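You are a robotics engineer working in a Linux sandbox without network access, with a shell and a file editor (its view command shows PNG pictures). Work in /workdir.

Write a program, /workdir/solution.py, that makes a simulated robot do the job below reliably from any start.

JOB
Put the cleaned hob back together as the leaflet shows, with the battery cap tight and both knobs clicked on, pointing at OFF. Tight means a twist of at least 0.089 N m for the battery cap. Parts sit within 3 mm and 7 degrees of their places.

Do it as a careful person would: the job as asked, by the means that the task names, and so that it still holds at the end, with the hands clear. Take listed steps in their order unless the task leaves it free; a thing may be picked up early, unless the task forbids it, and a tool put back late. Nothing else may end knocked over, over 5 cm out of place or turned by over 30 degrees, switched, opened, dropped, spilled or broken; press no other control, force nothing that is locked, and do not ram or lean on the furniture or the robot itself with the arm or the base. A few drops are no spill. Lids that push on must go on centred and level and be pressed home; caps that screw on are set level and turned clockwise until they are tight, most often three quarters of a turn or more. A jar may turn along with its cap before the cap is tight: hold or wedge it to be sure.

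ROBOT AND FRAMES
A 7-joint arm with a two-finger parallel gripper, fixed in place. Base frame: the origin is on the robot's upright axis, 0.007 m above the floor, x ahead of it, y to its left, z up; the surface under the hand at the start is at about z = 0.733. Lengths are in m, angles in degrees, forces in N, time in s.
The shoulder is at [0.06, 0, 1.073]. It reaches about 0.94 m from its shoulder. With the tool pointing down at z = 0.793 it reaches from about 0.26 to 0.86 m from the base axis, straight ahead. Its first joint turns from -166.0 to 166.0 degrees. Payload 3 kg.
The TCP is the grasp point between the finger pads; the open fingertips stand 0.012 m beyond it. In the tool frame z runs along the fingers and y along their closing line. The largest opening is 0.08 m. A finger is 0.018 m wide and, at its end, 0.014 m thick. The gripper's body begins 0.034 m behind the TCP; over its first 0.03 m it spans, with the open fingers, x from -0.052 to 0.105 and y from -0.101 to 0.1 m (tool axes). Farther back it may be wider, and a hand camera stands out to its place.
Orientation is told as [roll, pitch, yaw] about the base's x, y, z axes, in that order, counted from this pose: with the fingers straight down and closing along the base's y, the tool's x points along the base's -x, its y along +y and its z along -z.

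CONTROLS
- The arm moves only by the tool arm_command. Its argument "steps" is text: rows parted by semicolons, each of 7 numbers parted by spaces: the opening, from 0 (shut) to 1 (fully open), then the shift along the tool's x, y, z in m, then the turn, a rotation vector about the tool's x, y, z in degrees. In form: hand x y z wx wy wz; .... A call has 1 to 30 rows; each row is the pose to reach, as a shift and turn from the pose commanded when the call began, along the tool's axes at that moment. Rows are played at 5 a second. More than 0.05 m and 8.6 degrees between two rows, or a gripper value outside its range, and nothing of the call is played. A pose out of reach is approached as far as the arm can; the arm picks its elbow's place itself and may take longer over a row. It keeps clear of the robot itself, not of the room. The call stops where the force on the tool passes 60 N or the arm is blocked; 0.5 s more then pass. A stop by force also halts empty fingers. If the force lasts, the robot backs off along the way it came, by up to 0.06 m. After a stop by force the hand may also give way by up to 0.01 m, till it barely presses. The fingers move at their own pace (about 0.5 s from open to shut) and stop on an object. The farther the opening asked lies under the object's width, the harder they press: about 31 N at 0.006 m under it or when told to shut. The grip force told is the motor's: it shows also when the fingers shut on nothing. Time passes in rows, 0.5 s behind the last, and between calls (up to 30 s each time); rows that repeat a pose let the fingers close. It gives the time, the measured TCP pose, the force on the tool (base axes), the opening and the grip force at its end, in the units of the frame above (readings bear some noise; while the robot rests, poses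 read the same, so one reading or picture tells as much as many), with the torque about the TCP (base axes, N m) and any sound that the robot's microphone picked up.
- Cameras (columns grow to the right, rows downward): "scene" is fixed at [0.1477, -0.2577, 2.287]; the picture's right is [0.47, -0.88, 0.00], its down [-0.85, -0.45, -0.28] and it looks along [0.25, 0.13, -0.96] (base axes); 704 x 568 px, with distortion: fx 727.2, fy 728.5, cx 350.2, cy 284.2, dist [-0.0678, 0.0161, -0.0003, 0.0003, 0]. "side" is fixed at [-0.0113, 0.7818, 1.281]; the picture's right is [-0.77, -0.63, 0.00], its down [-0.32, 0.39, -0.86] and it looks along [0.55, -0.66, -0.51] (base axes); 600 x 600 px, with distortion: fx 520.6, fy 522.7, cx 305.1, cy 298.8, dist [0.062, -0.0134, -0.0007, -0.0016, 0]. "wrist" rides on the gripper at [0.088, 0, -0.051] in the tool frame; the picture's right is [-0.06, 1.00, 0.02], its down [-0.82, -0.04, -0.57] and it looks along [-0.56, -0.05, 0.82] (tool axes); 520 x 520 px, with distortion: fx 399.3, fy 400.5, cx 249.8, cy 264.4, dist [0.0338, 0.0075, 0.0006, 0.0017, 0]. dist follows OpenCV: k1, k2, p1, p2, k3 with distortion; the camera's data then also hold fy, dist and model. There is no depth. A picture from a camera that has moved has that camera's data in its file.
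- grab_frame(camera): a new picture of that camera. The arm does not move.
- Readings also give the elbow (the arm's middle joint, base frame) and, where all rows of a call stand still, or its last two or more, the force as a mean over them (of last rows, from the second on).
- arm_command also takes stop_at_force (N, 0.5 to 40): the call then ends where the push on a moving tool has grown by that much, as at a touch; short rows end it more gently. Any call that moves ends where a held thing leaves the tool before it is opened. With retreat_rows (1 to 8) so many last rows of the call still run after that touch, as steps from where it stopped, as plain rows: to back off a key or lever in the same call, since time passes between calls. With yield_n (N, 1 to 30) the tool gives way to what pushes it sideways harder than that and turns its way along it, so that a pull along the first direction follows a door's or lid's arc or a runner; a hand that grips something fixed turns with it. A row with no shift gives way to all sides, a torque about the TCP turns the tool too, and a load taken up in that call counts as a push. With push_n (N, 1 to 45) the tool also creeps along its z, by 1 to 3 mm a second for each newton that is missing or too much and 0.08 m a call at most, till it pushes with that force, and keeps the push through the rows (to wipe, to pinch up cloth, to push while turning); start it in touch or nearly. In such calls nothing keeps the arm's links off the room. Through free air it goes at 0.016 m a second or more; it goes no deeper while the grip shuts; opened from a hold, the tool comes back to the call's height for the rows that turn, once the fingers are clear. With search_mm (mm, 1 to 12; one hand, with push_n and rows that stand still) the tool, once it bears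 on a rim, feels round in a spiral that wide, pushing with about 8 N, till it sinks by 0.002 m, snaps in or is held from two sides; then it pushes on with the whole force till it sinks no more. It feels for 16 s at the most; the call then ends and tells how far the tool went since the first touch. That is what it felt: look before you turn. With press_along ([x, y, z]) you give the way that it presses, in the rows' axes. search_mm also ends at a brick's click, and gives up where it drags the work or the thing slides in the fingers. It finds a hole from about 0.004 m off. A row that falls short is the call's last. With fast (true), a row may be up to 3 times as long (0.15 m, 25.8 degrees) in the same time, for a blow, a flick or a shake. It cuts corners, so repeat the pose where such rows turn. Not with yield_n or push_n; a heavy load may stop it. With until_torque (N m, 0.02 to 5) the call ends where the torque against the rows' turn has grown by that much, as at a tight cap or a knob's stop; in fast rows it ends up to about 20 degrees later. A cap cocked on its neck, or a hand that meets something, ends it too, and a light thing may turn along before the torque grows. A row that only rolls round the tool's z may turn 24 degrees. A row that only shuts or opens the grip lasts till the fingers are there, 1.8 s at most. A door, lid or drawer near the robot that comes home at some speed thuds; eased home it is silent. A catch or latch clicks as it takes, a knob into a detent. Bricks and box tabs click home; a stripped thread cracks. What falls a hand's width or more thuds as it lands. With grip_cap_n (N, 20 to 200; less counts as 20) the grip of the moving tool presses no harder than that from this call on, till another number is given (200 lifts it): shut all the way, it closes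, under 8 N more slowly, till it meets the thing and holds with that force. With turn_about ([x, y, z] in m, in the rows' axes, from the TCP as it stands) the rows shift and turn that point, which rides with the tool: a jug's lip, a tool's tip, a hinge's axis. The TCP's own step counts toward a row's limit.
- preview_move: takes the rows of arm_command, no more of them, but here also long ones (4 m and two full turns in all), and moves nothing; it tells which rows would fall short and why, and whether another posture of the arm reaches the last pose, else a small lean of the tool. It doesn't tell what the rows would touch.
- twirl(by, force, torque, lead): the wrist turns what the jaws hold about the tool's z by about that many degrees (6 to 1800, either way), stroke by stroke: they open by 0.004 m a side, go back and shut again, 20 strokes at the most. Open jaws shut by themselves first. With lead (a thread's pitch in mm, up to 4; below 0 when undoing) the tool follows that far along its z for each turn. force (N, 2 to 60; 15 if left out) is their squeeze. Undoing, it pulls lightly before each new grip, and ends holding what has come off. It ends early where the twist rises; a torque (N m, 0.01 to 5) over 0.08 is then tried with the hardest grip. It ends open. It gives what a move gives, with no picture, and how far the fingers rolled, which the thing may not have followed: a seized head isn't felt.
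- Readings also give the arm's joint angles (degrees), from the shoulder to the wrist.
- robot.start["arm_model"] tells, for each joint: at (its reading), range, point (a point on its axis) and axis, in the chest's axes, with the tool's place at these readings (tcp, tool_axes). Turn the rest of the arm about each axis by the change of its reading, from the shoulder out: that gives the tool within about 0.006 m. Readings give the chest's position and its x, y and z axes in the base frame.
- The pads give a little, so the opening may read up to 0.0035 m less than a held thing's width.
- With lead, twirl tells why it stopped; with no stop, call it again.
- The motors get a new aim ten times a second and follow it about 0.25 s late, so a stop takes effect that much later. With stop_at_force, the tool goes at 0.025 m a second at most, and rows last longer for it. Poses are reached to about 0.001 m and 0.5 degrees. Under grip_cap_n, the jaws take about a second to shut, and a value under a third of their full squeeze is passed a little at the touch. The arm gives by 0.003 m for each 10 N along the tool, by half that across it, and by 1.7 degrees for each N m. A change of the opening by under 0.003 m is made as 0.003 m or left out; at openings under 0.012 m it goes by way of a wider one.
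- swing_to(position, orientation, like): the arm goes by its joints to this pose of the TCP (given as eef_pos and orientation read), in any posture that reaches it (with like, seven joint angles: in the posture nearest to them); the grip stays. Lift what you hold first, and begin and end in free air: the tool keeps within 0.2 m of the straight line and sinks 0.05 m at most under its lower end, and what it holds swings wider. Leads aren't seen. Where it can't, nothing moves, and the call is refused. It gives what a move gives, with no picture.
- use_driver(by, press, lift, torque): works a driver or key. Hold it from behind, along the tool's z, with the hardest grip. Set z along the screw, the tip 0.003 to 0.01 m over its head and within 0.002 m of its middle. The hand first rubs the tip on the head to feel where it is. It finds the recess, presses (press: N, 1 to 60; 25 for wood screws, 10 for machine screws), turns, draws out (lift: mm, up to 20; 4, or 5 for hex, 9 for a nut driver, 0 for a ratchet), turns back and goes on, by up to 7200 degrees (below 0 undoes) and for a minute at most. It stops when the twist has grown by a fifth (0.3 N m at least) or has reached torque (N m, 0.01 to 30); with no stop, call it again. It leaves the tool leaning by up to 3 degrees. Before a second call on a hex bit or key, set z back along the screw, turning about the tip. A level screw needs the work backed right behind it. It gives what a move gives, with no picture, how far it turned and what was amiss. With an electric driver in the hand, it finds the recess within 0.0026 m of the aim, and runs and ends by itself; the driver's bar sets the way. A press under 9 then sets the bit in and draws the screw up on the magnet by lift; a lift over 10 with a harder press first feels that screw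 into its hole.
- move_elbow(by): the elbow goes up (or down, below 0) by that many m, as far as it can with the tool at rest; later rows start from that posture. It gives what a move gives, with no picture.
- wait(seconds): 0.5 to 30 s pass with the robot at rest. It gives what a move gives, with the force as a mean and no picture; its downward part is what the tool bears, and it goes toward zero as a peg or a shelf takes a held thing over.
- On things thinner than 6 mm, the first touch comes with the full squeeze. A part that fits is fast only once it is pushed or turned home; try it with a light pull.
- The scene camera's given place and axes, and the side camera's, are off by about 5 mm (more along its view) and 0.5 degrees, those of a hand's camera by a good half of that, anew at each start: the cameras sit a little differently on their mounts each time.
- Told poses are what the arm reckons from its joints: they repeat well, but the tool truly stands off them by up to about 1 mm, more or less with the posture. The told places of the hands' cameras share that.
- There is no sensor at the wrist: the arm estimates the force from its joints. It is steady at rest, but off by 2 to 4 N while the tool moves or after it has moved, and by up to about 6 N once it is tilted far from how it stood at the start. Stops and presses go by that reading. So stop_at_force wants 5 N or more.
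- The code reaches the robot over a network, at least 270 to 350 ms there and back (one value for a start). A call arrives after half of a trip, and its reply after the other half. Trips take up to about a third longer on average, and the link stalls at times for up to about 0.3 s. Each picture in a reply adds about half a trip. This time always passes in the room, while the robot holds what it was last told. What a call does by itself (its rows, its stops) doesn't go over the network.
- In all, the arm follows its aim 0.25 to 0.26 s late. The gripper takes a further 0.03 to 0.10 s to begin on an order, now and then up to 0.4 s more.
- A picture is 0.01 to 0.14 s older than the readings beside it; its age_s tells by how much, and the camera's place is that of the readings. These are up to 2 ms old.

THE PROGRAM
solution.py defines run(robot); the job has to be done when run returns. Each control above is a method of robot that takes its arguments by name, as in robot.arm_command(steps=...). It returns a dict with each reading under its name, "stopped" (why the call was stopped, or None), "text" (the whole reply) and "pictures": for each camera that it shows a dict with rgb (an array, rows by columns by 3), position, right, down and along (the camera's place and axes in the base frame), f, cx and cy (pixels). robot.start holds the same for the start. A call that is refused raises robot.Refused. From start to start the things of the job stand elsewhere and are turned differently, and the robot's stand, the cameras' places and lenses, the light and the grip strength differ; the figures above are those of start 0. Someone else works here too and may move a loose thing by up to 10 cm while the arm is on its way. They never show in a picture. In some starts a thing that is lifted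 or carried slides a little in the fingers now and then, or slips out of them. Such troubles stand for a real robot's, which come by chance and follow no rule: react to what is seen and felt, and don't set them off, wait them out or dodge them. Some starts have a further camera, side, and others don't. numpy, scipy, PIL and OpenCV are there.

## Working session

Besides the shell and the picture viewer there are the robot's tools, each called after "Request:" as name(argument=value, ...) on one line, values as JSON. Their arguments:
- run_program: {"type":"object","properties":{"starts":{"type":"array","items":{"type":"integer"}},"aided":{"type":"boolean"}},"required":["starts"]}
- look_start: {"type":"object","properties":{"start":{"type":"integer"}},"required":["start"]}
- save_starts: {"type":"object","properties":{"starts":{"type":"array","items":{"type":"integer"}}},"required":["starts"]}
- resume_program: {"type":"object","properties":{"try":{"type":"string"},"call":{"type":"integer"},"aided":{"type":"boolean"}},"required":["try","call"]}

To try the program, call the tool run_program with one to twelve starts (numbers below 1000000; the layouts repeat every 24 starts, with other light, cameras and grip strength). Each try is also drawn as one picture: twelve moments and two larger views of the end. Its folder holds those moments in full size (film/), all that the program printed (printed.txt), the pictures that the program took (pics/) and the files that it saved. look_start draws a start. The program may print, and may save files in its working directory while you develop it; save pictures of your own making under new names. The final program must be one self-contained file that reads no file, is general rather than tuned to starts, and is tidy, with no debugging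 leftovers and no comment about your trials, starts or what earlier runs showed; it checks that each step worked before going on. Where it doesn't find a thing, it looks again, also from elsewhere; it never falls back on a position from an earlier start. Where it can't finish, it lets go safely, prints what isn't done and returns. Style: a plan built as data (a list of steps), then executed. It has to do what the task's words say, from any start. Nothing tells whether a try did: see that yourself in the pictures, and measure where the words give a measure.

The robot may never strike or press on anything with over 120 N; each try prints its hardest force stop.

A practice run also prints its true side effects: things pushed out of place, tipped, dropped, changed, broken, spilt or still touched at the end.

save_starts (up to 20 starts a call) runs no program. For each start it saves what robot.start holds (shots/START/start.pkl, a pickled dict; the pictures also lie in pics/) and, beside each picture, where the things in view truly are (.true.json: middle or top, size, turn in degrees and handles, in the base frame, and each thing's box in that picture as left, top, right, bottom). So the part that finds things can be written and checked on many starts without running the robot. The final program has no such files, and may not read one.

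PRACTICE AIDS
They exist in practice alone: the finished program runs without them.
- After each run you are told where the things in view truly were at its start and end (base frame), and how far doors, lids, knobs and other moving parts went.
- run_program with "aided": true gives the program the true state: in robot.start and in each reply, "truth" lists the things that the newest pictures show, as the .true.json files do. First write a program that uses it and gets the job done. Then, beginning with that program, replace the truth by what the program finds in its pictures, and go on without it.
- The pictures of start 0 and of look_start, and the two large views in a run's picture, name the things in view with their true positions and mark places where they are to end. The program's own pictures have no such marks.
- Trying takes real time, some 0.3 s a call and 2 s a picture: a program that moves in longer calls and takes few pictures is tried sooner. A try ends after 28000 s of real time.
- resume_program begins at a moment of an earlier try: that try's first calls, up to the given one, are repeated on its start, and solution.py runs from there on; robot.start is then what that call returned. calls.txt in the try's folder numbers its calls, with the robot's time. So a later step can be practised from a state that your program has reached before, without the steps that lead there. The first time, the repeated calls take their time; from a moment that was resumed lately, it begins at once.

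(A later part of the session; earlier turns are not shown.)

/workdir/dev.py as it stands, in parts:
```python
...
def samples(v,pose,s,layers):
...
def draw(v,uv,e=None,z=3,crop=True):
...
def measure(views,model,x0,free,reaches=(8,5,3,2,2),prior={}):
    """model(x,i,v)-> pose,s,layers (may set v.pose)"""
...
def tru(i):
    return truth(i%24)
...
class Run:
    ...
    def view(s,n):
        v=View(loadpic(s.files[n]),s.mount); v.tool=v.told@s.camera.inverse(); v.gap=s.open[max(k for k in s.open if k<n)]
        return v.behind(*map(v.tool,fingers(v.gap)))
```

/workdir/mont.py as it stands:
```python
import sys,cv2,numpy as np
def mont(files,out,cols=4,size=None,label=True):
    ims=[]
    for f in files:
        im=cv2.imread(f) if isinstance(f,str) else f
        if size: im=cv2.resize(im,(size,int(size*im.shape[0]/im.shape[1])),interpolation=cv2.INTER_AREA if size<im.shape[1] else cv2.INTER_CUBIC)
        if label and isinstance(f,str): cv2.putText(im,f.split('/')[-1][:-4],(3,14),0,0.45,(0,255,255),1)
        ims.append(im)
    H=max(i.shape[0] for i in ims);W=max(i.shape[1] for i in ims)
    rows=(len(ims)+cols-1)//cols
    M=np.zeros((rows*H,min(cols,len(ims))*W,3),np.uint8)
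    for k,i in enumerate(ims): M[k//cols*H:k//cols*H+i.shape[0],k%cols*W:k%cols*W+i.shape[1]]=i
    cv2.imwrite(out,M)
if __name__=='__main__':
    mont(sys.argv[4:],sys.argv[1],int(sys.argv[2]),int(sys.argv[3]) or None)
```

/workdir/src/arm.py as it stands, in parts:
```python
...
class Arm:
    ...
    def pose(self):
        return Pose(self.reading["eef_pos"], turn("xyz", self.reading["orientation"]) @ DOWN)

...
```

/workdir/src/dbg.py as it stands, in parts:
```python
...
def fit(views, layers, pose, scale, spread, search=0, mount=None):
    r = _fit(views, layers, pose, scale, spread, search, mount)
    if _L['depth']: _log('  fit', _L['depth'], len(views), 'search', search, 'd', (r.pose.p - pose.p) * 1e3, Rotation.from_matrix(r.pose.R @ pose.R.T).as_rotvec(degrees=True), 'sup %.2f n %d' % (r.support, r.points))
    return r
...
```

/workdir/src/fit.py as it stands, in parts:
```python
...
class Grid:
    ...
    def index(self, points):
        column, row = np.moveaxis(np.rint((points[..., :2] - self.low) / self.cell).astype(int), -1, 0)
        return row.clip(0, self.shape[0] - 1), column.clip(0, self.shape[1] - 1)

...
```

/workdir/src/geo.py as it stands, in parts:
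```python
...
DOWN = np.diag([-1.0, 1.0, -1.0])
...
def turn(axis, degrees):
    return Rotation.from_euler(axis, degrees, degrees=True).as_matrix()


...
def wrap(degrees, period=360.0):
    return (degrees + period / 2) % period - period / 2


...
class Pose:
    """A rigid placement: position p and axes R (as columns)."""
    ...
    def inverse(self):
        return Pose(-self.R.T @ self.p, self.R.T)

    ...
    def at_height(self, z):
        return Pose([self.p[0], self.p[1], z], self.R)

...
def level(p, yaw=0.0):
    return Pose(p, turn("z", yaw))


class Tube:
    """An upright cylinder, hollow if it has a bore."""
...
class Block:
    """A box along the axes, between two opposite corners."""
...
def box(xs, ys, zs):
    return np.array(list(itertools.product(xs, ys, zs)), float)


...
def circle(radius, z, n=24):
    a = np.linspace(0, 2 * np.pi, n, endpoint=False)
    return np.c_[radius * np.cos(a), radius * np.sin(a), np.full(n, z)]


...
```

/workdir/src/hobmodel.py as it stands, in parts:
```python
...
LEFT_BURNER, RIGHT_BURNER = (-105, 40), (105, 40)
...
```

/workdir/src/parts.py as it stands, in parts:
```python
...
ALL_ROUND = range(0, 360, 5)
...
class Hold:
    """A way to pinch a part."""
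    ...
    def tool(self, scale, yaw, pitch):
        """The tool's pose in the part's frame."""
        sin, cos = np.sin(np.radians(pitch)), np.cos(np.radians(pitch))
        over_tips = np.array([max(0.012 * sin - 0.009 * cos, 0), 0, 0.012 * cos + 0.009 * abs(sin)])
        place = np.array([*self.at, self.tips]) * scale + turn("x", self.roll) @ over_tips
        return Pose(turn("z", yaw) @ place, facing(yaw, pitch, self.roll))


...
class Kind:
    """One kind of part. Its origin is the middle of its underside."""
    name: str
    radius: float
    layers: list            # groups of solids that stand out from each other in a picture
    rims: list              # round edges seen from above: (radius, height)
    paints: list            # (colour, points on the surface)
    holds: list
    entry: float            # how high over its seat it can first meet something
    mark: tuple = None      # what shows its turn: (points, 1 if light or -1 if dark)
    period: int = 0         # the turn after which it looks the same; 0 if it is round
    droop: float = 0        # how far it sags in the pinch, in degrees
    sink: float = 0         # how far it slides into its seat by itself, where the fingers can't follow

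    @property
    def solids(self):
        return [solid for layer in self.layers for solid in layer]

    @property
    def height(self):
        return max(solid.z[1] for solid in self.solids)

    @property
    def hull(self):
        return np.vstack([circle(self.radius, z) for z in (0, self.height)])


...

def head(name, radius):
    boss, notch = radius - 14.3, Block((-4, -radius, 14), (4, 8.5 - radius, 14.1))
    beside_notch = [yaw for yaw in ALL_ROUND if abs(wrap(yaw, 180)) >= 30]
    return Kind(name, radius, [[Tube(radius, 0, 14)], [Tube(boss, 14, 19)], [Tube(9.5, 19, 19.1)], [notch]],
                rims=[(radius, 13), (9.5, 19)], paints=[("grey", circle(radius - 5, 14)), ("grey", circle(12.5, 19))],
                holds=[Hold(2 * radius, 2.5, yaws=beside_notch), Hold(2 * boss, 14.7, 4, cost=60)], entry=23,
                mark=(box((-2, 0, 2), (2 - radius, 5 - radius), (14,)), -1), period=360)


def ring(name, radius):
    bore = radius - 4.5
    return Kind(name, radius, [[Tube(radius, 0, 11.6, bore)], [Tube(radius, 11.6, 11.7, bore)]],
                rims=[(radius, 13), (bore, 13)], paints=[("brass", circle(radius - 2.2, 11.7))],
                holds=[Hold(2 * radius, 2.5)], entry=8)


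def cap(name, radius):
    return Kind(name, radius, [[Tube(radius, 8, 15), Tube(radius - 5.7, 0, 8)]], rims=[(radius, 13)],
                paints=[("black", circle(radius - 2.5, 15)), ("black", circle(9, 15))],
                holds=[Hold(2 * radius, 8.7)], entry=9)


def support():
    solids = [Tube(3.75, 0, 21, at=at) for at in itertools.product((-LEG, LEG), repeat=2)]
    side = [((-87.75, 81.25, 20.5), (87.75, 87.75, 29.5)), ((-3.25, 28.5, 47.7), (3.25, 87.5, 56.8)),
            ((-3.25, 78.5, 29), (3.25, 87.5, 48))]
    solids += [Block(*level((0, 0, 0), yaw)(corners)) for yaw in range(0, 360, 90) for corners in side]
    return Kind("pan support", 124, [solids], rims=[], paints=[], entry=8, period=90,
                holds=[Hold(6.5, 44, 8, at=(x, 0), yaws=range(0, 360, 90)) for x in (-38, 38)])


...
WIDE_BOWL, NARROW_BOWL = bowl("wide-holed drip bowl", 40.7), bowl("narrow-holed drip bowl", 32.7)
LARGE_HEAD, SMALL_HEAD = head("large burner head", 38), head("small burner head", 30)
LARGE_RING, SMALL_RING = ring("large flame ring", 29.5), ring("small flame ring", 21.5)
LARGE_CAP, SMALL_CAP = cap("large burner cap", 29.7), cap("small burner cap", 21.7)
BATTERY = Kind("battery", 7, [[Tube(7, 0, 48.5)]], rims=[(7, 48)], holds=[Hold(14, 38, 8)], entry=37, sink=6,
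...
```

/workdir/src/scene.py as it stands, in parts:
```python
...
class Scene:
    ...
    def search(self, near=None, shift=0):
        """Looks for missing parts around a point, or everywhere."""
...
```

View /workdir/v/a.png

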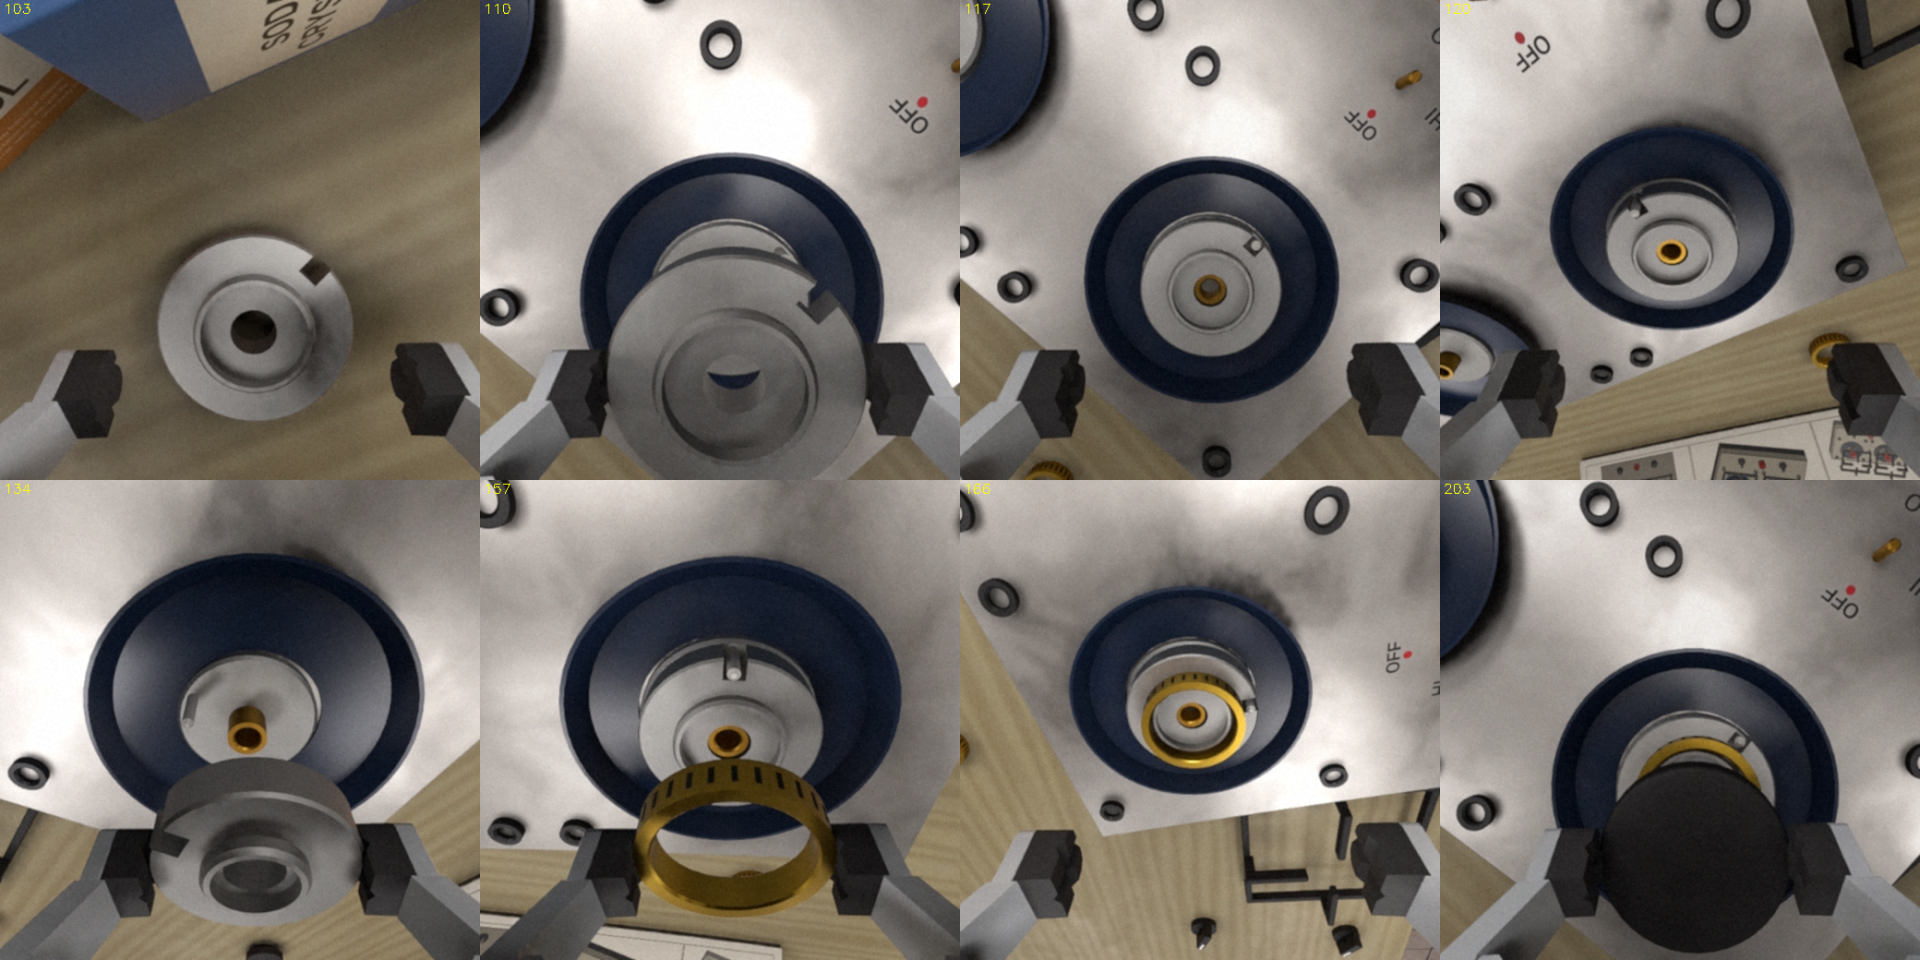

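```bash
cd /workdir && cat > t6.py <<'E'
from dev import *
r=Run('015_start0')
def V(n): return r.view(max(x for x in r.files if x<=n))
def puck(R,z0,z1,b,c): return [Tube(R,z0+c,z1-c,b),Tube(R-c,z0,z1,b+c if b else 0)]
P={p[0]:Pose(p[1],p[2]) for p in r.S['parts']}
s=r.scale
logs=open(r.d+'/log.txt').read()
def toolat(n):
    m=re.search(r'\[%d\]    \. \S+ .*?[\d.]+ \[(.*?)\] \[(.*?)\] F'%n,logs); return Pose(eval(m[1]),turn('xyz',eval(m[2]))@DOWN)
def go(name,kind,tab,grip,hand,seat,at,layers,x0,free):
    views=[V(n) for n in tab+[hand]+seat]
    p=fit(views[:2],kind.layers,P[name],s,[3,3,0,0,0,3*bool(kind.period)],20).pose
    p=p.at_height(r.S['table'])
    held=toolat(grip).inverse()
    def model(x,i,v):
        q=level(p.p+np.array([x['x'],x['y'],x['z']])/1e3,p.yaw+x['a'])
        if i==2: q=v.tool@Pose(np.array([x['hx'],x['hy'],x['hz']])/1e3,turn('y',x['hr']))@held@q
        if i>2: q=r.hob@level(np.array([at[0]+x['sx'],at[1]+x['sy'],x['sz']])*s,x['sa'])
        return q,s,layers(x)
    x0=dict(x=0,y=0,z=0,a=0,hx=0,hy=0,hz=0,hr=0,sx=0,sy=0,sa=0,**x0)
    fr=['x','y','z','hx','hy','hz','hr']+(['sx','sy','sz'] if seat else [])+(['a','sa'] if kind.period else [])+free
    x=measure(views,model,x0,fr,(5,3,2,2),prior=dict(z=.3,hx=.3,hy=.3,hz=.3,hr=.3))
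    out=[]
    for i,v in enumerate(views):
        if i in (1,2,4): out.append(cv2.resize(draw(v,samples(v,*model(x,i,v))[0]),(480,480)))
    return out
hl=lambda x:[puck(x['R'],0,x['H'],0,x['c']),puck(x['r'],x['H']-1,x['h'],x['b'],x['c2']),[Tube(x['hole'],x['H'],x['H']+.1)],[Block((-x['nw'],-x['R'],x['H']),(x['nw'],x['nd']-x['R'],x['H']+.1))]]
rl=lambda x:[puck(x['R'],0,x['H'],x['b'],x['c'])]
cl=lambda x:[puck(x['R'],x['h'],x['H'],0,x['c'])+[Tube(x['R']-5.7,0,9)]]
F=['R','H','c','r','h','b','hole','nw','nd']
ims=go('large burner head',LARGE_HEAD,[100,103],106,110,[117,120],LEFT_BURNER,hl,dict(R=39,H=14.3,c=1,r=24,h=19,b=21,c2=.6,hole=9.2,nw=4,nd=9,sz=5.5),F)
ims+=go('small burner head',SMALL_HEAD,[124,127],130,134,[140,143],RIGHT_BURNER,hl,dict(R=31,H=14.3,c=1,r=16,h=19,b=13,c2=.6,hole=9.2,nw=4,nd=9,sz=5.5),F)
ims+=go('large flame ring',LARGE_RING,[147,150],153,157,[163,166],LEFT_BURNER,rl,dict(R=29.5,H=11.7,c=.8,b=25,sz=20),['R','H','c','b'])
ims+=go('small flame ring',SMALL_RING,[170,173],176,180,[186,189],RIGHT_BURNER,rl,dict(R=21.5,H=11.7,c=.8,b=17,sz=20),['R','H','c','b'])[1:2]
ims+=go('large burner cap',LARGE_CAP,[193,196],199,203,[],LEFT_BURNER,cl,dict(R=29.7,H=15,c=.8,h=8),['R','H','c'])
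mont(ims,'v/a.png',4)
E
time python3 t6.py
```

```text
mad 0.25311650249122264 {'x': -0.21, 'y': -0.12, 'z': -1.38, 'hx': 1.02, 'hy': 0.14, 'hz': -0.94, 'hr': 1.06, 'sx': -0.72, 'sy': 0.32, 'sz': 4.99, 'a': 0.13, 'sa': -0.17, 'R': 38.34, 'H': 15.28, 'c': 0.24, 'r': 23.76, 'h': 20.07, 'b': 22.47, 'hole': 9.17, 'nw': 4.36, 'nd': 8.24}
mad 0.21668293657062743 {'x': -0.04, 'y': 0.53, 'z': -1.66, 'hx': 0.67, 'hy': 0.73, 'hz': -0.9, 'hr': 0.19, 'sx': -0.51, 'sy': -0.37, 'sz': 5.4, 'a': 0.13, 'sa': 0.02, 'R': 30.29, 'H': 15.15, 'c': 0.18, 'r': 15.81, 'h': 19.28, 'b': 13.02, 'hole': 9.12, 'nw': 4.33, 'nd': 8.11}
mad 0.1649928452982648 {'x': -0.06, 'y': -0.12, 'z': 0.27, 'hx': -0.18, 'hy': 0.2, 'hz': -0.11, 'hr': -0.02, 'sx': -0.58, 'sy': -1.53, 'sz': 20.55, 'R': 29.51, 'H': 11.67, 'c': -0.09, 'b': 25.17}
mad 0.18417116846745613 {'x': -0.18, 'y': -0.33, 'z': 0.44, 'hx': 0.82, 'hy': 1.07, 'hz': -0.63, 'hr': 0.01, 'sx': -0.39, 'sy': -1.74, 'sz': 21.33, 'R': 21.52, 'H': 11.62, 'c': 0.09, 'b': 16.87}
mad 0.21501296693073577 {'x': -0.13, 'y': -0.02, 'z': 0.13, 'hx': 0.06, 'hy': 0.48, 'hz': 0.25, 'hr': -0.0, 'R': 29.5, 'H': 14.89, 'c': -0.06}
real	0m19.936s
user	0m24.994s
sys	0m0.131s
```

View /workdir/v/a.png

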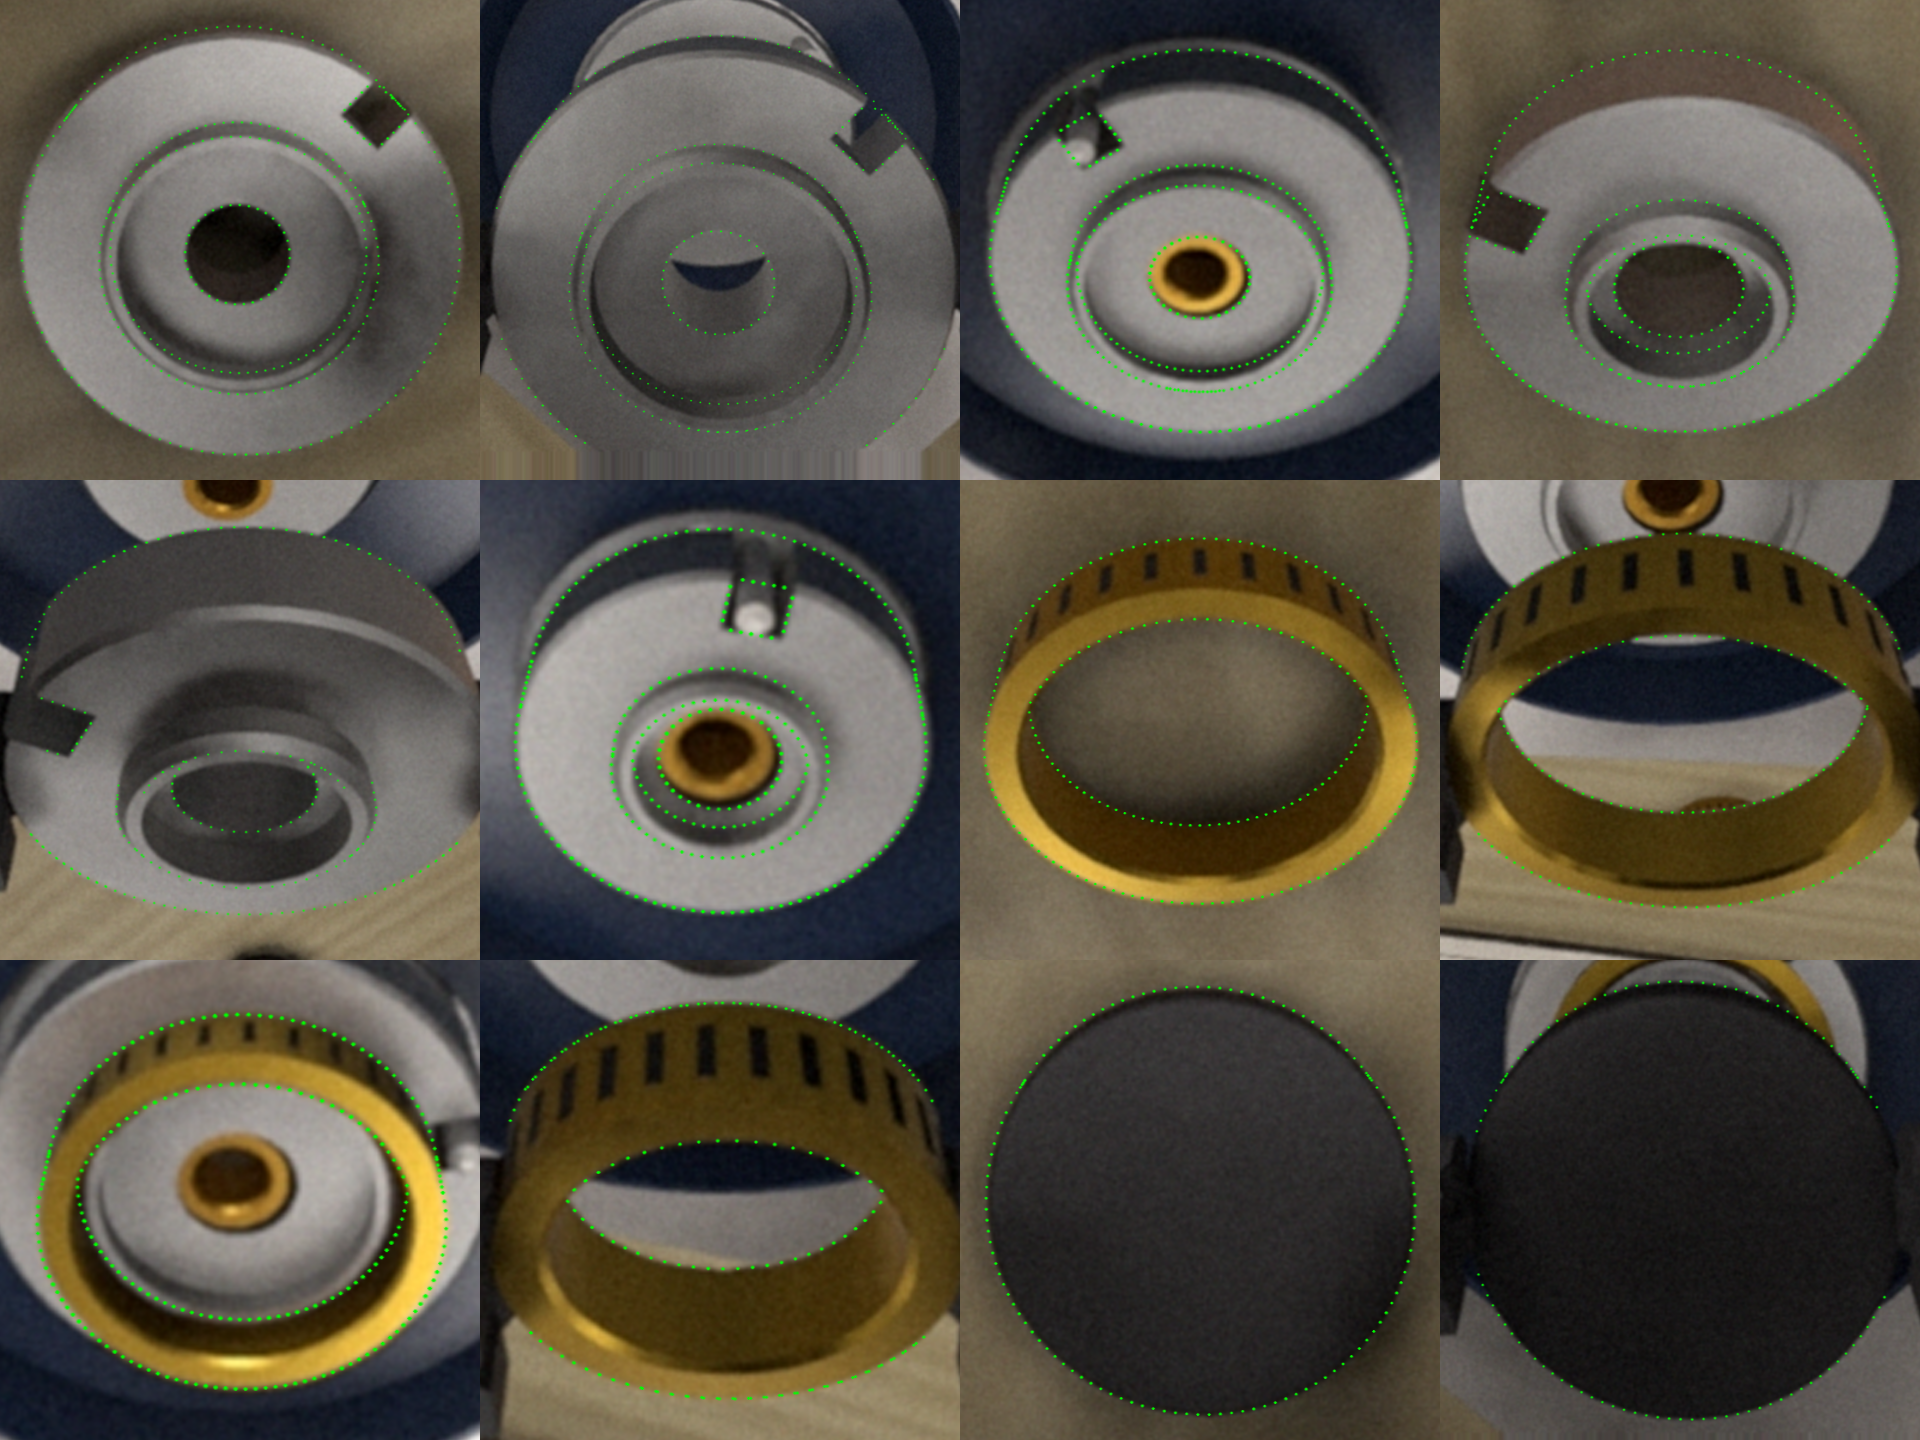

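```bash
cd /workdir && cat > t7.py <<'E'
from dev import *
np.set_printoptions(precision=1)
r=Run('015_start0')
def V(n): return r.view(max(x for x in r.files if x<=n))
P={p[0]:Pose(p[1],p[2]) for p in r.S['parts']}
s=r.scale
logs=open(r.d+'/log.txt').read()
def toolat(n):
    m=re.search(r'\[%d\]    \. \S+ .*?[\d.]+ \[(.*?)\] \[(.*?)\] F'%n,logs); return Pose(eval(m[1]),turn('xyz',eval(m[2]))@DOWN)
def go(name,tab,grip,hand,seat,at,z,layers,per):
    a=fit([V(n) for n in tab],layers,P[name],s,[3,3,.7,0,0,3*per],20)
    held=toolat(grip).inverse()@a.pose; held.p[1]=0
    v=V(hand); v.pose=r.camera@r.mount
    b=fit([v],layers,held,s,[.5,.7,.5]); c=fit([v],layers,held,s,[4,.7,4],30); d=fit([v],layers,held,s,[4,.7,4,0,8],30)
    o='tab z %.1f %.2f |'%((a.pose.p[2]-.7335)*1e3,a.support)+' '.join('%s %.0f %.2f'%((q.pose.p-held.p)*1e3,(held.inverse()@q.pose).tilt,q.support) for q in (b,c,d))
    if seat:
        e=fit([V(n) for n in seat],layers,r.hob@Pose(np.array([*at,z])*s),s,[3,3,3,4,4,4*per])
        o+='| %s %.1f %.2f'%((r.hob.inverse()@e.pose).p/s-[*at,0],e.pose.tilt,e.support)
    print(o)
def heads(R):
    c=R-14.5
    body=[Tube(R,0,14)];top=[Tube(R,13.4,14.05)];hole=[Tube(9.15,14,14.1)];notch=[Block((-4.3,-R,14),(4.3,8.2-R,14.1))]
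    col=[Tube(c,14,19,c-2.5)];ct=[Tube(c,18.5,19,c-2.5)]
    return [[body,col,hole,notch],[body,top,ct,hole,notch],[top,ct,hole,notch],[body,top,hole,notch],[top,hole,notch],[body,hole,notch]]
for L in heads(38.3): go('large burner head',[100,103],106,110,[117,120],LEFT_BURNER,5.5,L,1)
print()
for L in heads(30.3): go('small burner head',[124,127],130,134,[140,143],RIGHT_BURNER,5.5,L,1)
def rings(R): return [[[Tube(R,0,11.6,R-4.5)]],[[Tube(R,0,11.6,R-4.5)],[Tube(R,11,11.65,R-4.5)]]]
print()
for L in rings(29.5): go('large flame ring',[147,150],153,157,[163,166],LEFT_BURNER,20,L,0)
for L in rings(21.5): go('small flame ring',[170,173],176,180,[186,189],RIGHT_BURNER,20,L,0)
go('large burner cap',[193,196],199,203,[],LEFT_BURNER,0,[[Tube(29.5,8,15),Tube(23.8,0,8)]],0)
E
time python3 t7.py
```

```text
tab z -0.5 0.66 |[0.1 1.  0. ] 0 0.40 [ 1.9  0.6 -1.6] 0 0.34 [ 1.6  0.7 -0.4] 2 0.41| [-0.7  0.3  5.9] 0.3 0.77
tab z -0.6 0.67 |[ 1.4  0.5 -0.6] 0 0.37 [ 1.7  0.7 -1. ] 0 0.39 [ 1.1  0.7 -0.7] 2 0.36| [-0.7  0.4  5.8] 0.5 0.77
tab z -0.6 0.68 |[ 0.1  1.  -0.3] 0 0.41 [ 0.1  1.  -0.3] 0 0.42 [-0.1  1.  -0.3] 1 0.47| [-0.6  0.4  5.7] 0.5 0.76
tab z -0.4 0.76 |[ 1.   0.4 -0. ] 0 0.43 [ 2.3  0.9 -1.6] 0 0.62 [ 2.1  0.8 -1.3] 0 0.59| [-0.7  0.3  6. ] 0.3 0.88
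tab z -0.4 0.85 |[ 0.1  0.9 -0.3] 0 0.53 [ 1.9  0.6 -1.6] 0 0.39 [ 2.   0.6 -1.5] 0 0.41| [-0.7  0.3  6. ] 0.3 0.92
tab z -0.4 0.74 |[1.  0.4 0. ] 0 0.35 [ 2.2  0.9 -1.7] 0 0.58 [ 2.   0.7 -1.3] 1 0.55| [-0.7  0.3  6. ] 0.1 0.84

tab z -0.5 0.64 |[ 0.2  1.  -0.7] 0 0.48 [ 0.6  1.  -1. ] 0 0.45 [ 2.5  1.2 -2.1] 1 0.53| [-0.5 -0.5  6.4] 0.1 0.50
tab z -0.7 0.65 |[-0.8  1.  -0.3] 0 0.58 [-0.9  0.9 -0.3] 0 0.59 [-0.4  1.  -0.6] 0 0.57| [-0.6 -0.5  6.3] 1.1 0.50
tab z -0.7 0.69 |[-0.8  1.  -0.4] 0 0.60 [-0.9  1.  -0.3] 0 0.62 [-0.4  1.  -0.6] 0 0.60| [-0.5 -1.   6.7] 0.9 0.45
tab z -0.7 0.71 |[-0.7  0.9 -0.3] 0 0.66 [-0.9  0.9 -0.3] 0 0.65 [ 3.   1.1 -2.8] 2 0.48| [-0.6 -0.5  6.4] 0.9 0.57
tab z -0.7 0.81 |[-0.7  0.9 -0.3] 0 0.77 [-0.9  0.9 -0.3] 0 0.77 [-0.1  1.  -0.7] 1 0.74| [-0.5 -0.9  6.7] 0.8 0.53
tab z -0.6 0.68 |[ 0.   0.9 -0.6] 0 0.57 [ 1.9  1.  -1.6] 0 0.58 [ 2.7  1.1 -2.2] 1 0.70| [-0.5 -0.5  6.4] 0.2 0.62

tab z 0.8 0.86 |[ 0.   0.8 -0.1] 0 0.88 [ 0.   0.8 -0.2] 0 0.88 [ 0.1  0.8 -0.3] 0 0.88| [-0.5 -1.4 20.8] 0.9 0.53
tab z 0.8 0.82 |[-0.   0.7 -0.1] 0 0.66 [-0.   0.7 -0.1] 0 0.66 [ 0.   0.7 -0.2] 0 0.67| [-0.6 -1.5 20.6] 0.4 0.50
tab z 0.6 0.93 |[ 0.6  0.8 -0.5] 0 0.99 [ 0.8  0.8 -0.6] 0 1.00 [ 0.8  0.8 -0.7] 0 1.00| [-0.5 -1.9 21.6] 1.0 0.49
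tab z 0.6 0.79 |[ 0.5  0.8 -0.4] 0 0.72 [ 0.6  0.8 -0.5] 0 0.72 [ 0.7  0.8 -0.6] 0 0.73| [-0.3 -1.7 21.1] 0.2 0.48
tab z 0.6 0.93 |[-0.   0.8  0.4] 0 0.84 [-0.1  0.8  0.4] 0 0.84 [-0.1  0.8  0.5] 0 0.84
real	0m7.950s
user	0m7.591s
sys	0m0.420s
```

```bash
cd /workdir && python3 -c "
from dev import *
print(list(Run('015_start0').files))
for i in range(24):
    T={t['name']:t for t in tru(i)}
    print(i, round(T['demonstration hob']['size'][0]/.44,3), [T[k]['size'][0] if k in T else None for k in ('large burner head','small burner head','large flame ring','large burner cap')], end=' | ')
"
sed -i 's/^def heads(R):/def heads(R,e=.7):/; s/body=\[Tube(R,0,14)\]/body=[Tube(R+e,0,13)]/' t7.py; python3 t7.py | head -13
```

```text
[1, 4, 6, 8, 10, 12, 14, 17, 19, 21, 23, 25, 28, 30, 32, 34, 36, 38, 40, 42, 44, 46, 48, 50, 52, 55, 58, 65, 72, 74, 78, 81, 87, 94, 96, 100, 103, 110, 117, 120, 124, 127, 134, 141, 143, 147, 150, 157, 164, 166, 170, 173, 180, 187, 189, 193, 196, 203, 207, 211, 215, 219, 223, 227, 231]
0 0.943 [0.072, 0.057, 0.056, 0.057] | 1 1.02 [0.078, 0.062, 0.06, 0.061] | 2 0.964 [0.074, 0.058, 0.057, 0.058] | 3 0.93 [0.071, 0.056, 0.055, 0.056] | 4 0.939 [0.072, 0.057, 0.055, 0.056] | 5 0.945 [0.072, 0.057, 0.056, 0.057] | 6 0.968 [0.074, 0.059, 0.057, 0.058] | 7 0.934 [0.071, 0.057, 0.055, 0.056] | 8 0.973 [0.074, 0.059, 0.057, 0.058] | 9 0.993 [0.076, 0.06, 0.059, 0.06] | 10 1.0 [0.076, 0.06, 0.059, 0.06] | 11 1.005 [0.077, 0.061, 0.059, 0.06] | 12 0.959 [0.073, 0.058, 0.057, 0.058] | 13 0.993 [0.076, 0.06, 0.059, 0.06] | 14 0.977 [0.075, 0.059, 0.058, 0.059] | 15 0.959 [0.073, 0.058, 0.057, 0.058] | 16 0.961 [0.073, 0.058, 0.057, 0.058] | 17 0.943 [0.072, 0.057, 0.056, 0.057] | 18 0.975 [0.074, 0.059, 0.057, 0.058] | 19 0.952 [0.073, 0.058, 0.056, 0.057] |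 20 0.977 [0.075, 0.059, 0.058, 0.059] | 21 0.977 [0.075, 0.059, 0.058, 0.059] | 22 1.007 [0.077, 0.061, 0.059, 0.06] | 23 0.993 [0.076, 0.06, 0.059, 0.06] | tab z -0.3 0.63 |[ 0.5  1.  -0.5] 0 0.50 [ 0.6  1.  -0.6] 0 0.51 [ 0.6  1.  -0.6] 0 0.51| [-0.6  0.3  5.8] 0.6 0.75
tab z -0.6 0.63 |[ 0.5  0.9 -0.5] 0 0.49 [ 0.6  0.9 -0.6] 0 0.48 [ 0.1  0.8 -0.5] 4 0.40| [-0.6  0.4  5.7] 0.4 0.74
tab z -0.6 0.68 |[ 0.1  1.  -0.3] 0 0.41 [ 0.1  1.  -0.3] 0 0.42 [-0.1  1.  -0.3] 1 0.47| [-0.6  0.4  5.7] 0.5 0.76
tab z -0.5 0.71 |[ 0.6  0.9 -0.6] 0 0.65 [ 0.7  0.9 -0.7] 0 0.64 [ 0.7  0.9 -0.7] 0 0.63| [-0.7  0.3  5.9] 0.5 0.84
tab z -0.4 0.85 |[ 0.1  0.9 -0.3] 0 0.53 [ 1.9  0.6 -1.6] 0 0.39 [ 2.   0.6 -1.5] 0 0.41| [-0.7  0.3  6. ] 0.3 0.92
tab z -0.3 0.69 |[ 0.6  0.9 -0.6] 0 0.71 [ 0.7  0.9 -0.7] 0 0.70 [ 0.7  0.9 -0.7] 0 0.70| [-0.6  0.4  5.9] 0.4 0.79

tab z -0.4 0.59 |[ 0.7  1.  -1. ] 0 0.51 [ 0.9  1.  -1.3] 0 0.57 [ 0.8  1.  -1.3] 0 0.58| [-0.7  0.7  5. ] 0.6 0.46
tab z -0.8 0.62 |[-0.7  1.  -0.5] 0 0.51 [-0.8  1.  -0.4] 0 0.53 [ 1.3  0.9 -1.6] 1 0.54| [-0.8  0.8  4.7] 2.2 0.46
tab z -0.7 0.69 |[-0.8  1.  -0.4] 0 0.60 [-0.9  1.  -0.3] 0 0.62 [-0.4  1.  -0.6] 0 0.60| [-0.5 -1.   6.7] 0.9 0.45
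tab z -0.8 0.68 |[-0.6  0.9 -0.5] 0 0.58 [ 0.9  1.  -1.3] 0 0.60 [ 1.6  0.9 -1.7] 2 0.61| [-0.8  0.8  4.7] 2.0 0.50
tab z -0.7 0.81 |[-0.7  0.9 -0.3] 0 0.77 [-0.9  0.9 -0.3] 0 0.77 [-0.1  1.  -0.7] 1 0.74| [-0.5 -0.9  6.7] 0.8 0.53
tab z -0.4 0.62 |[ 0.7  1.  -1. ] 0 0.63 [ 1.   1.  -1.3] 0 0.74 [ 0.9  1.  -1.3] 0 0.74| [-0.7  0.7  5.2] 0.3 0.53
```

```bash
cd /workdir && sed -i 's/\[140,143\]/[141,143]/; s/\[163,166\]/[164,166]/; s/\[186,189\]/[187,189]/' t7.py && python3 - <<'E'
s=open('/workdir/t7.py').read()
s=s.replace("return [[body,col,hole,notch],[body,top,ct,hole,notch],[top,ct,hole,notch],[body,top,hole,notch],[top,hole,notch],[body,hole,notch]]",
"return [[body,top,hole,notch],[body,hole,notch],[[Tube(R+.7,0,13.9)],[Tube(R,13.9,14)],hole,notch],[[Tube(R+1,0,13)],[Tube(R+.2,13.9,14)],hole,notch],[[Tube(R+1,0,13)],hole,notch]]")
s=s.replace("[Tube(R,11,11.65,R-4.5)]]]","[Tube(R,11.6,11.7,R-4.5)]]]")
open('/workdir/t7.py','w').write(s)
E
python3 t7.py; cat t3.py
```

```text
tab z -0.5 0.71 |[ 0.6  0.9 -0.6] 0 0.65 [ 0.7  0.9 -0.7] 0 0.64 [ 0.7  0.9 -0.7] 0 0.63| [-0.7  0.3  5.9] 0.5 0.84
tab z -0.3 0.69 |[ 0.6  0.9 -0.6] 0 0.71 [ 0.7  0.9 -0.7] 0 0.70 [ 0.7  0.9 -0.7] 0 0.70| [-0.6  0.4  5.9] 0.4 0.79
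tab z -0.4 0.68 |[ 0.4  0.8 -0.5] 0 0.58 [ 0.5  0.8 -0.6] 0 0.58 [ 0.5  0.8 -0.5] 0 0.56| [-0.7  0.3  6. ] 0.4 0.80
tab z -1.0 0.71 |[ 0.4  0.9 -0.7] 0 0.63 [ 0.4  0.9 -0.8] 0 0.63 [ 0.5  0.9 -0.7] 0 0.62| [-0.7  0.4  5.6] 0.9 0.78
tab z -1.0 0.64 |[ 0.5  1.  -0.7] 0 0.68 [ 0.5  1.  -0.8] 0 0.69 [ 0.5  1.  -0.8] 0 0.69| [-0.5  0.3  5.7] 1.0 0.69

tab z -0.8 0.68 |[-0.6  0.9 -0.5] 0 0.58 [ 0.9  1.  -1.3] 0 0.60 [ 1.6  0.9 -1.7] 2 0.61| [-0.5  0.5  5.4] 0.6 0.76
tab z -0.4 0.62 |[ 0.7  1.  -1. ] 0 0.63 [ 1.   1.  -1.3] 0 0.74 [ 0.9  1.  -1.3] 0 0.74| [-0.5  0.6  5.4] 0.6 0.79
tab z -1.0 0.61 |[ 0.1  1.  -1. ] 0 0.64 [ 0.4  1.  -1.2] 0 0.65 [ 1.4  1.  -1.7] 1 0.77| [-0.7  0.5  5.3] 0.4 0.75
tab z -1.2 0.66 |[-0.1  1.  -1. ] 0 0.65 [ 0.2  1.  -1.2] 0 0.78 [ 0.9  1.  -1.5] 1 0.79| [-0.7  0.5  5.2] 1.8 0.71
tab z -0.8 0.61 |[ 0.4  1.  -1. ] 0 0.70 [ 0.5  1.  -1.2] 0 0.75 [ 0.4  1.  -1.2] 0 0.79| [-0.5  0.6  5.1] 0.4 0.74

tab z 0.8 0.86 |[ 0.   0.8 -0.1] 0 0.88 [ 0.   0.8 -0.2] 0 0.88 [ 0.1  0.8 -0.3] 0 0.88| [-0.9 -1.3 20.3] 1.5 0.82
tab z 0.9 0.90 |[-0.2  0.7 -0.1] 0 0.78 [-0.2  0.7 -0. ] 0 0.78 [ 0.2  0.8 -0.3] 0 0.81| [-1.  -1.4 20.1] 0.8 0.78
tab z 0.6 0.93 |[ 0.6  0.8 -0.5] 0 0.99 [ 0.8  0.8 -0.6] 0 1.00 [ 0.8  0.8 -0.7] 0 1.00| [ 0.6 -1.2 19.7] 1.9 0.75
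tab z 0.7 0.82 |[ 0.6  0.8 -0.4] 0 0.83 [ 0.7  0.8 -0.5] 0 0.83 [ 0.8  0.8 -0.6] 0 0.85| [ 0.5 -1.3 19.5] 0.9 0.77
tab z 0.6 0.93 |[-0.   0.8  0.4] 0 0.84 [-0.1  0.8  0.4] 0 0.84 [-0.1  0.8  0.5] 0 0.84
from dev import *
TN={'battery':'spark battery','knob':'gas knob'}
S=collections.defaultdict(list)
for d in sorted(glob.glob('runs/01[01]_*')):
    V,hob,s,i=survey(d); tz=hob.p[2]-70*s; t0=time.time()
    white=usual_colour(V[15:],hob,s,box(range(-200,201,50),(-130,-70,0,90),(0,)))
    V=[v.behind(hob(box((-220,220),(-145,145),(-70,0))*s)) for v in V]
    F=Finder(V,(-.1,-.85),(1.05,.9),tz,s,white); o=[]
    for k in KINDS:
        T=[t for t in tru(i) if t['name']==TN.get(k.name,k.name)]; R=F.find(k)
        for t in T:
            m=[r for r in R if apart(r.pose.p,t['centre'])<.008]
            if not m: o.append('MISS '+k.name); continue
            if apart(m[0].pose.p,t["centre"])>.003: print(i,k.name); mont([draw(v,traced(v,k.layers,m[0].pose,s)[1]) for v in showing(V,m[0].pose.p)[:4]],"v/bad.png",4,350)
            R=[r for r in R if r is not m[0]]; S[k.name].append([m[0].support,apart(m[0].pose.p,t['centre'])*1e3,abs(wrap(m[0].pose.yaw-t['yaw'],k.period)) if k.period else 0])
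        for r in R: o.append('%s %.2f (%s)'%(k.name,r.support,','.join(t['name'] for t in tru(i) if apart(r.pose.p,t['centre'])<.03) or r.pose.p[:2].round(2)))
    print(i,'%.1fs'%(time.time()-t0),o)
for k in S: print(k.ljust(32),np.min(S[k],0).round(2),np.max(S[k],0).round(2))
```

```bash
cd /workdir && python3 - <<'E'
import re
p='src/parts.py'; s=open(p).read()
a=s.index('def head('); b=s.index('def support(')
s=s[:a]+'''def head(name, radius):
    collar, notch = radius - 14.5, Block((-4.3, -radius, 14), (4.3, 8.2 - radius, 14.1))
    body = [Tube(radius + 0.7, 0, 13), Tube(collar, 13, 19, collar - 2.5)]
    beside_notch = [yaw for yaw in ALL_ROUND if abs(wrap(yaw, 180)) >= 30]
    return Kind(name, radius, [body, [Tube(9.15, 14, 14.1)], [notch]], rims=[(radius, 13), (9.15, 13)],
                paints=[("grey", circle(radius - 5, 14)), ("grey", circle(collar - 1, 19))],
                holds=[Hold(2 * radius, 2.5, yaws=beside_notch), Hold(2 * collar, 14.7, 4, cost=60)], entry=23,
                mark=(box((-2, 0, 2), (2 - radius, 5 - radius), (14,)), -1), period=360)


def ring(name, radius):
    return Kind(name, radius, [[Tube(radius, 0, 11.6, radius - 4.5)]], rims=[(radius, 13), (radius - 4.5, 13)],
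                paints=[("brass", circle(radius - 2.2, 11.6))], holds=[Hold(2 * radius, 2.5)], entry=8, nests=True)


def cap(name, radius):
    return Kind(name, radius, [[Tube(radius, 8, 15), Tube(radius - 5.7, 0, 8)]], rims=[(radius, 13)],
                paints=[("black", circle(radius - 2.5, 15)), ("black", circle(9, 15))],
                holds=[Hold(2 * radius, 8.7)], entry=9, nests=True)


'''+s[b:]
s=s.replace('"large burner head", 38)','"large burner head", 38.3)').replace('"small burner head", 30)','"small burner head", 30.3)').replace('29.7), cap("small burner cap", 21.7)','29.5), cap("small burner cap", 21.5)')
s=s.replace("where the fingers can't follow\n","where the fingers can't follow\n    nests: bool = False     # whether its seat is in the part beneath\n")
open(p,'w').write(s)
E
time python3 t3.py
```

```text
16 10.2s ['small burner cap 0.52 ([ 0.99 -0.49])']
19 large flame ring
19 11.2s ['large burner head 0.51 ([ 1.03 -0.7 ])', 'MISS pan support']
4 10.1s []
8 9.4s ['small burner head 0.51 ([1.01 0.27])']
0 10.4s []
11 large flame ring
11 8.8s []
13 9.7s ['small burner head 0.50 ([1.04 0.38])', 'MISS pan support']
2 10.6s []
20 large flame ring
20 10.0s ['MISS pan support']
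21 10.7s ['MISS pan support']
22 8.7s []
7 10.3s ['small burner head 0.54 ([0.93 0.39])', 'small burner cap 0.63 (large burner head)']
wide-holed drip bowl             [0.71 0.38 0.  ] [0.92 1.56 0.  ]
narrow-holed drip bowl           [0.75 0.19 0.  ] [0.96 1.67 0.  ]
large burner head                [0.77 0.22 0.01] [0.93 1.73 0.94]
small burner head                [0.73 0.41 0.03] [0.89 1.55 1.  ]
large flame ring                 [0.51 0.22 0.  ] [0.98 5.42 0.  ]
small flame ring                 [0.75 0.22 0.  ] [0.97 1.48 0.  ]
large burner cap                 [0.83 0.13 0.  ] [1.   1.95 0.  ]
small burner cap                 [0.81 0.15 0.  ] [0.99 1.81 0.  ]
battery                          [0.81 0.33 0.  ] [0.96 1.47 0.  ]
battery cap                      [0.85 0.35 0.  ] [1.   1.74 0.  ]
knob                             [0.89 0.03 0.11] [0.99 1.87 2.16]
pan support                      [0.97 0.13 0.04] [1.   1.36 0.43]
real	2m3.738s
user	1m57.775s
sys	0m3.526s
```

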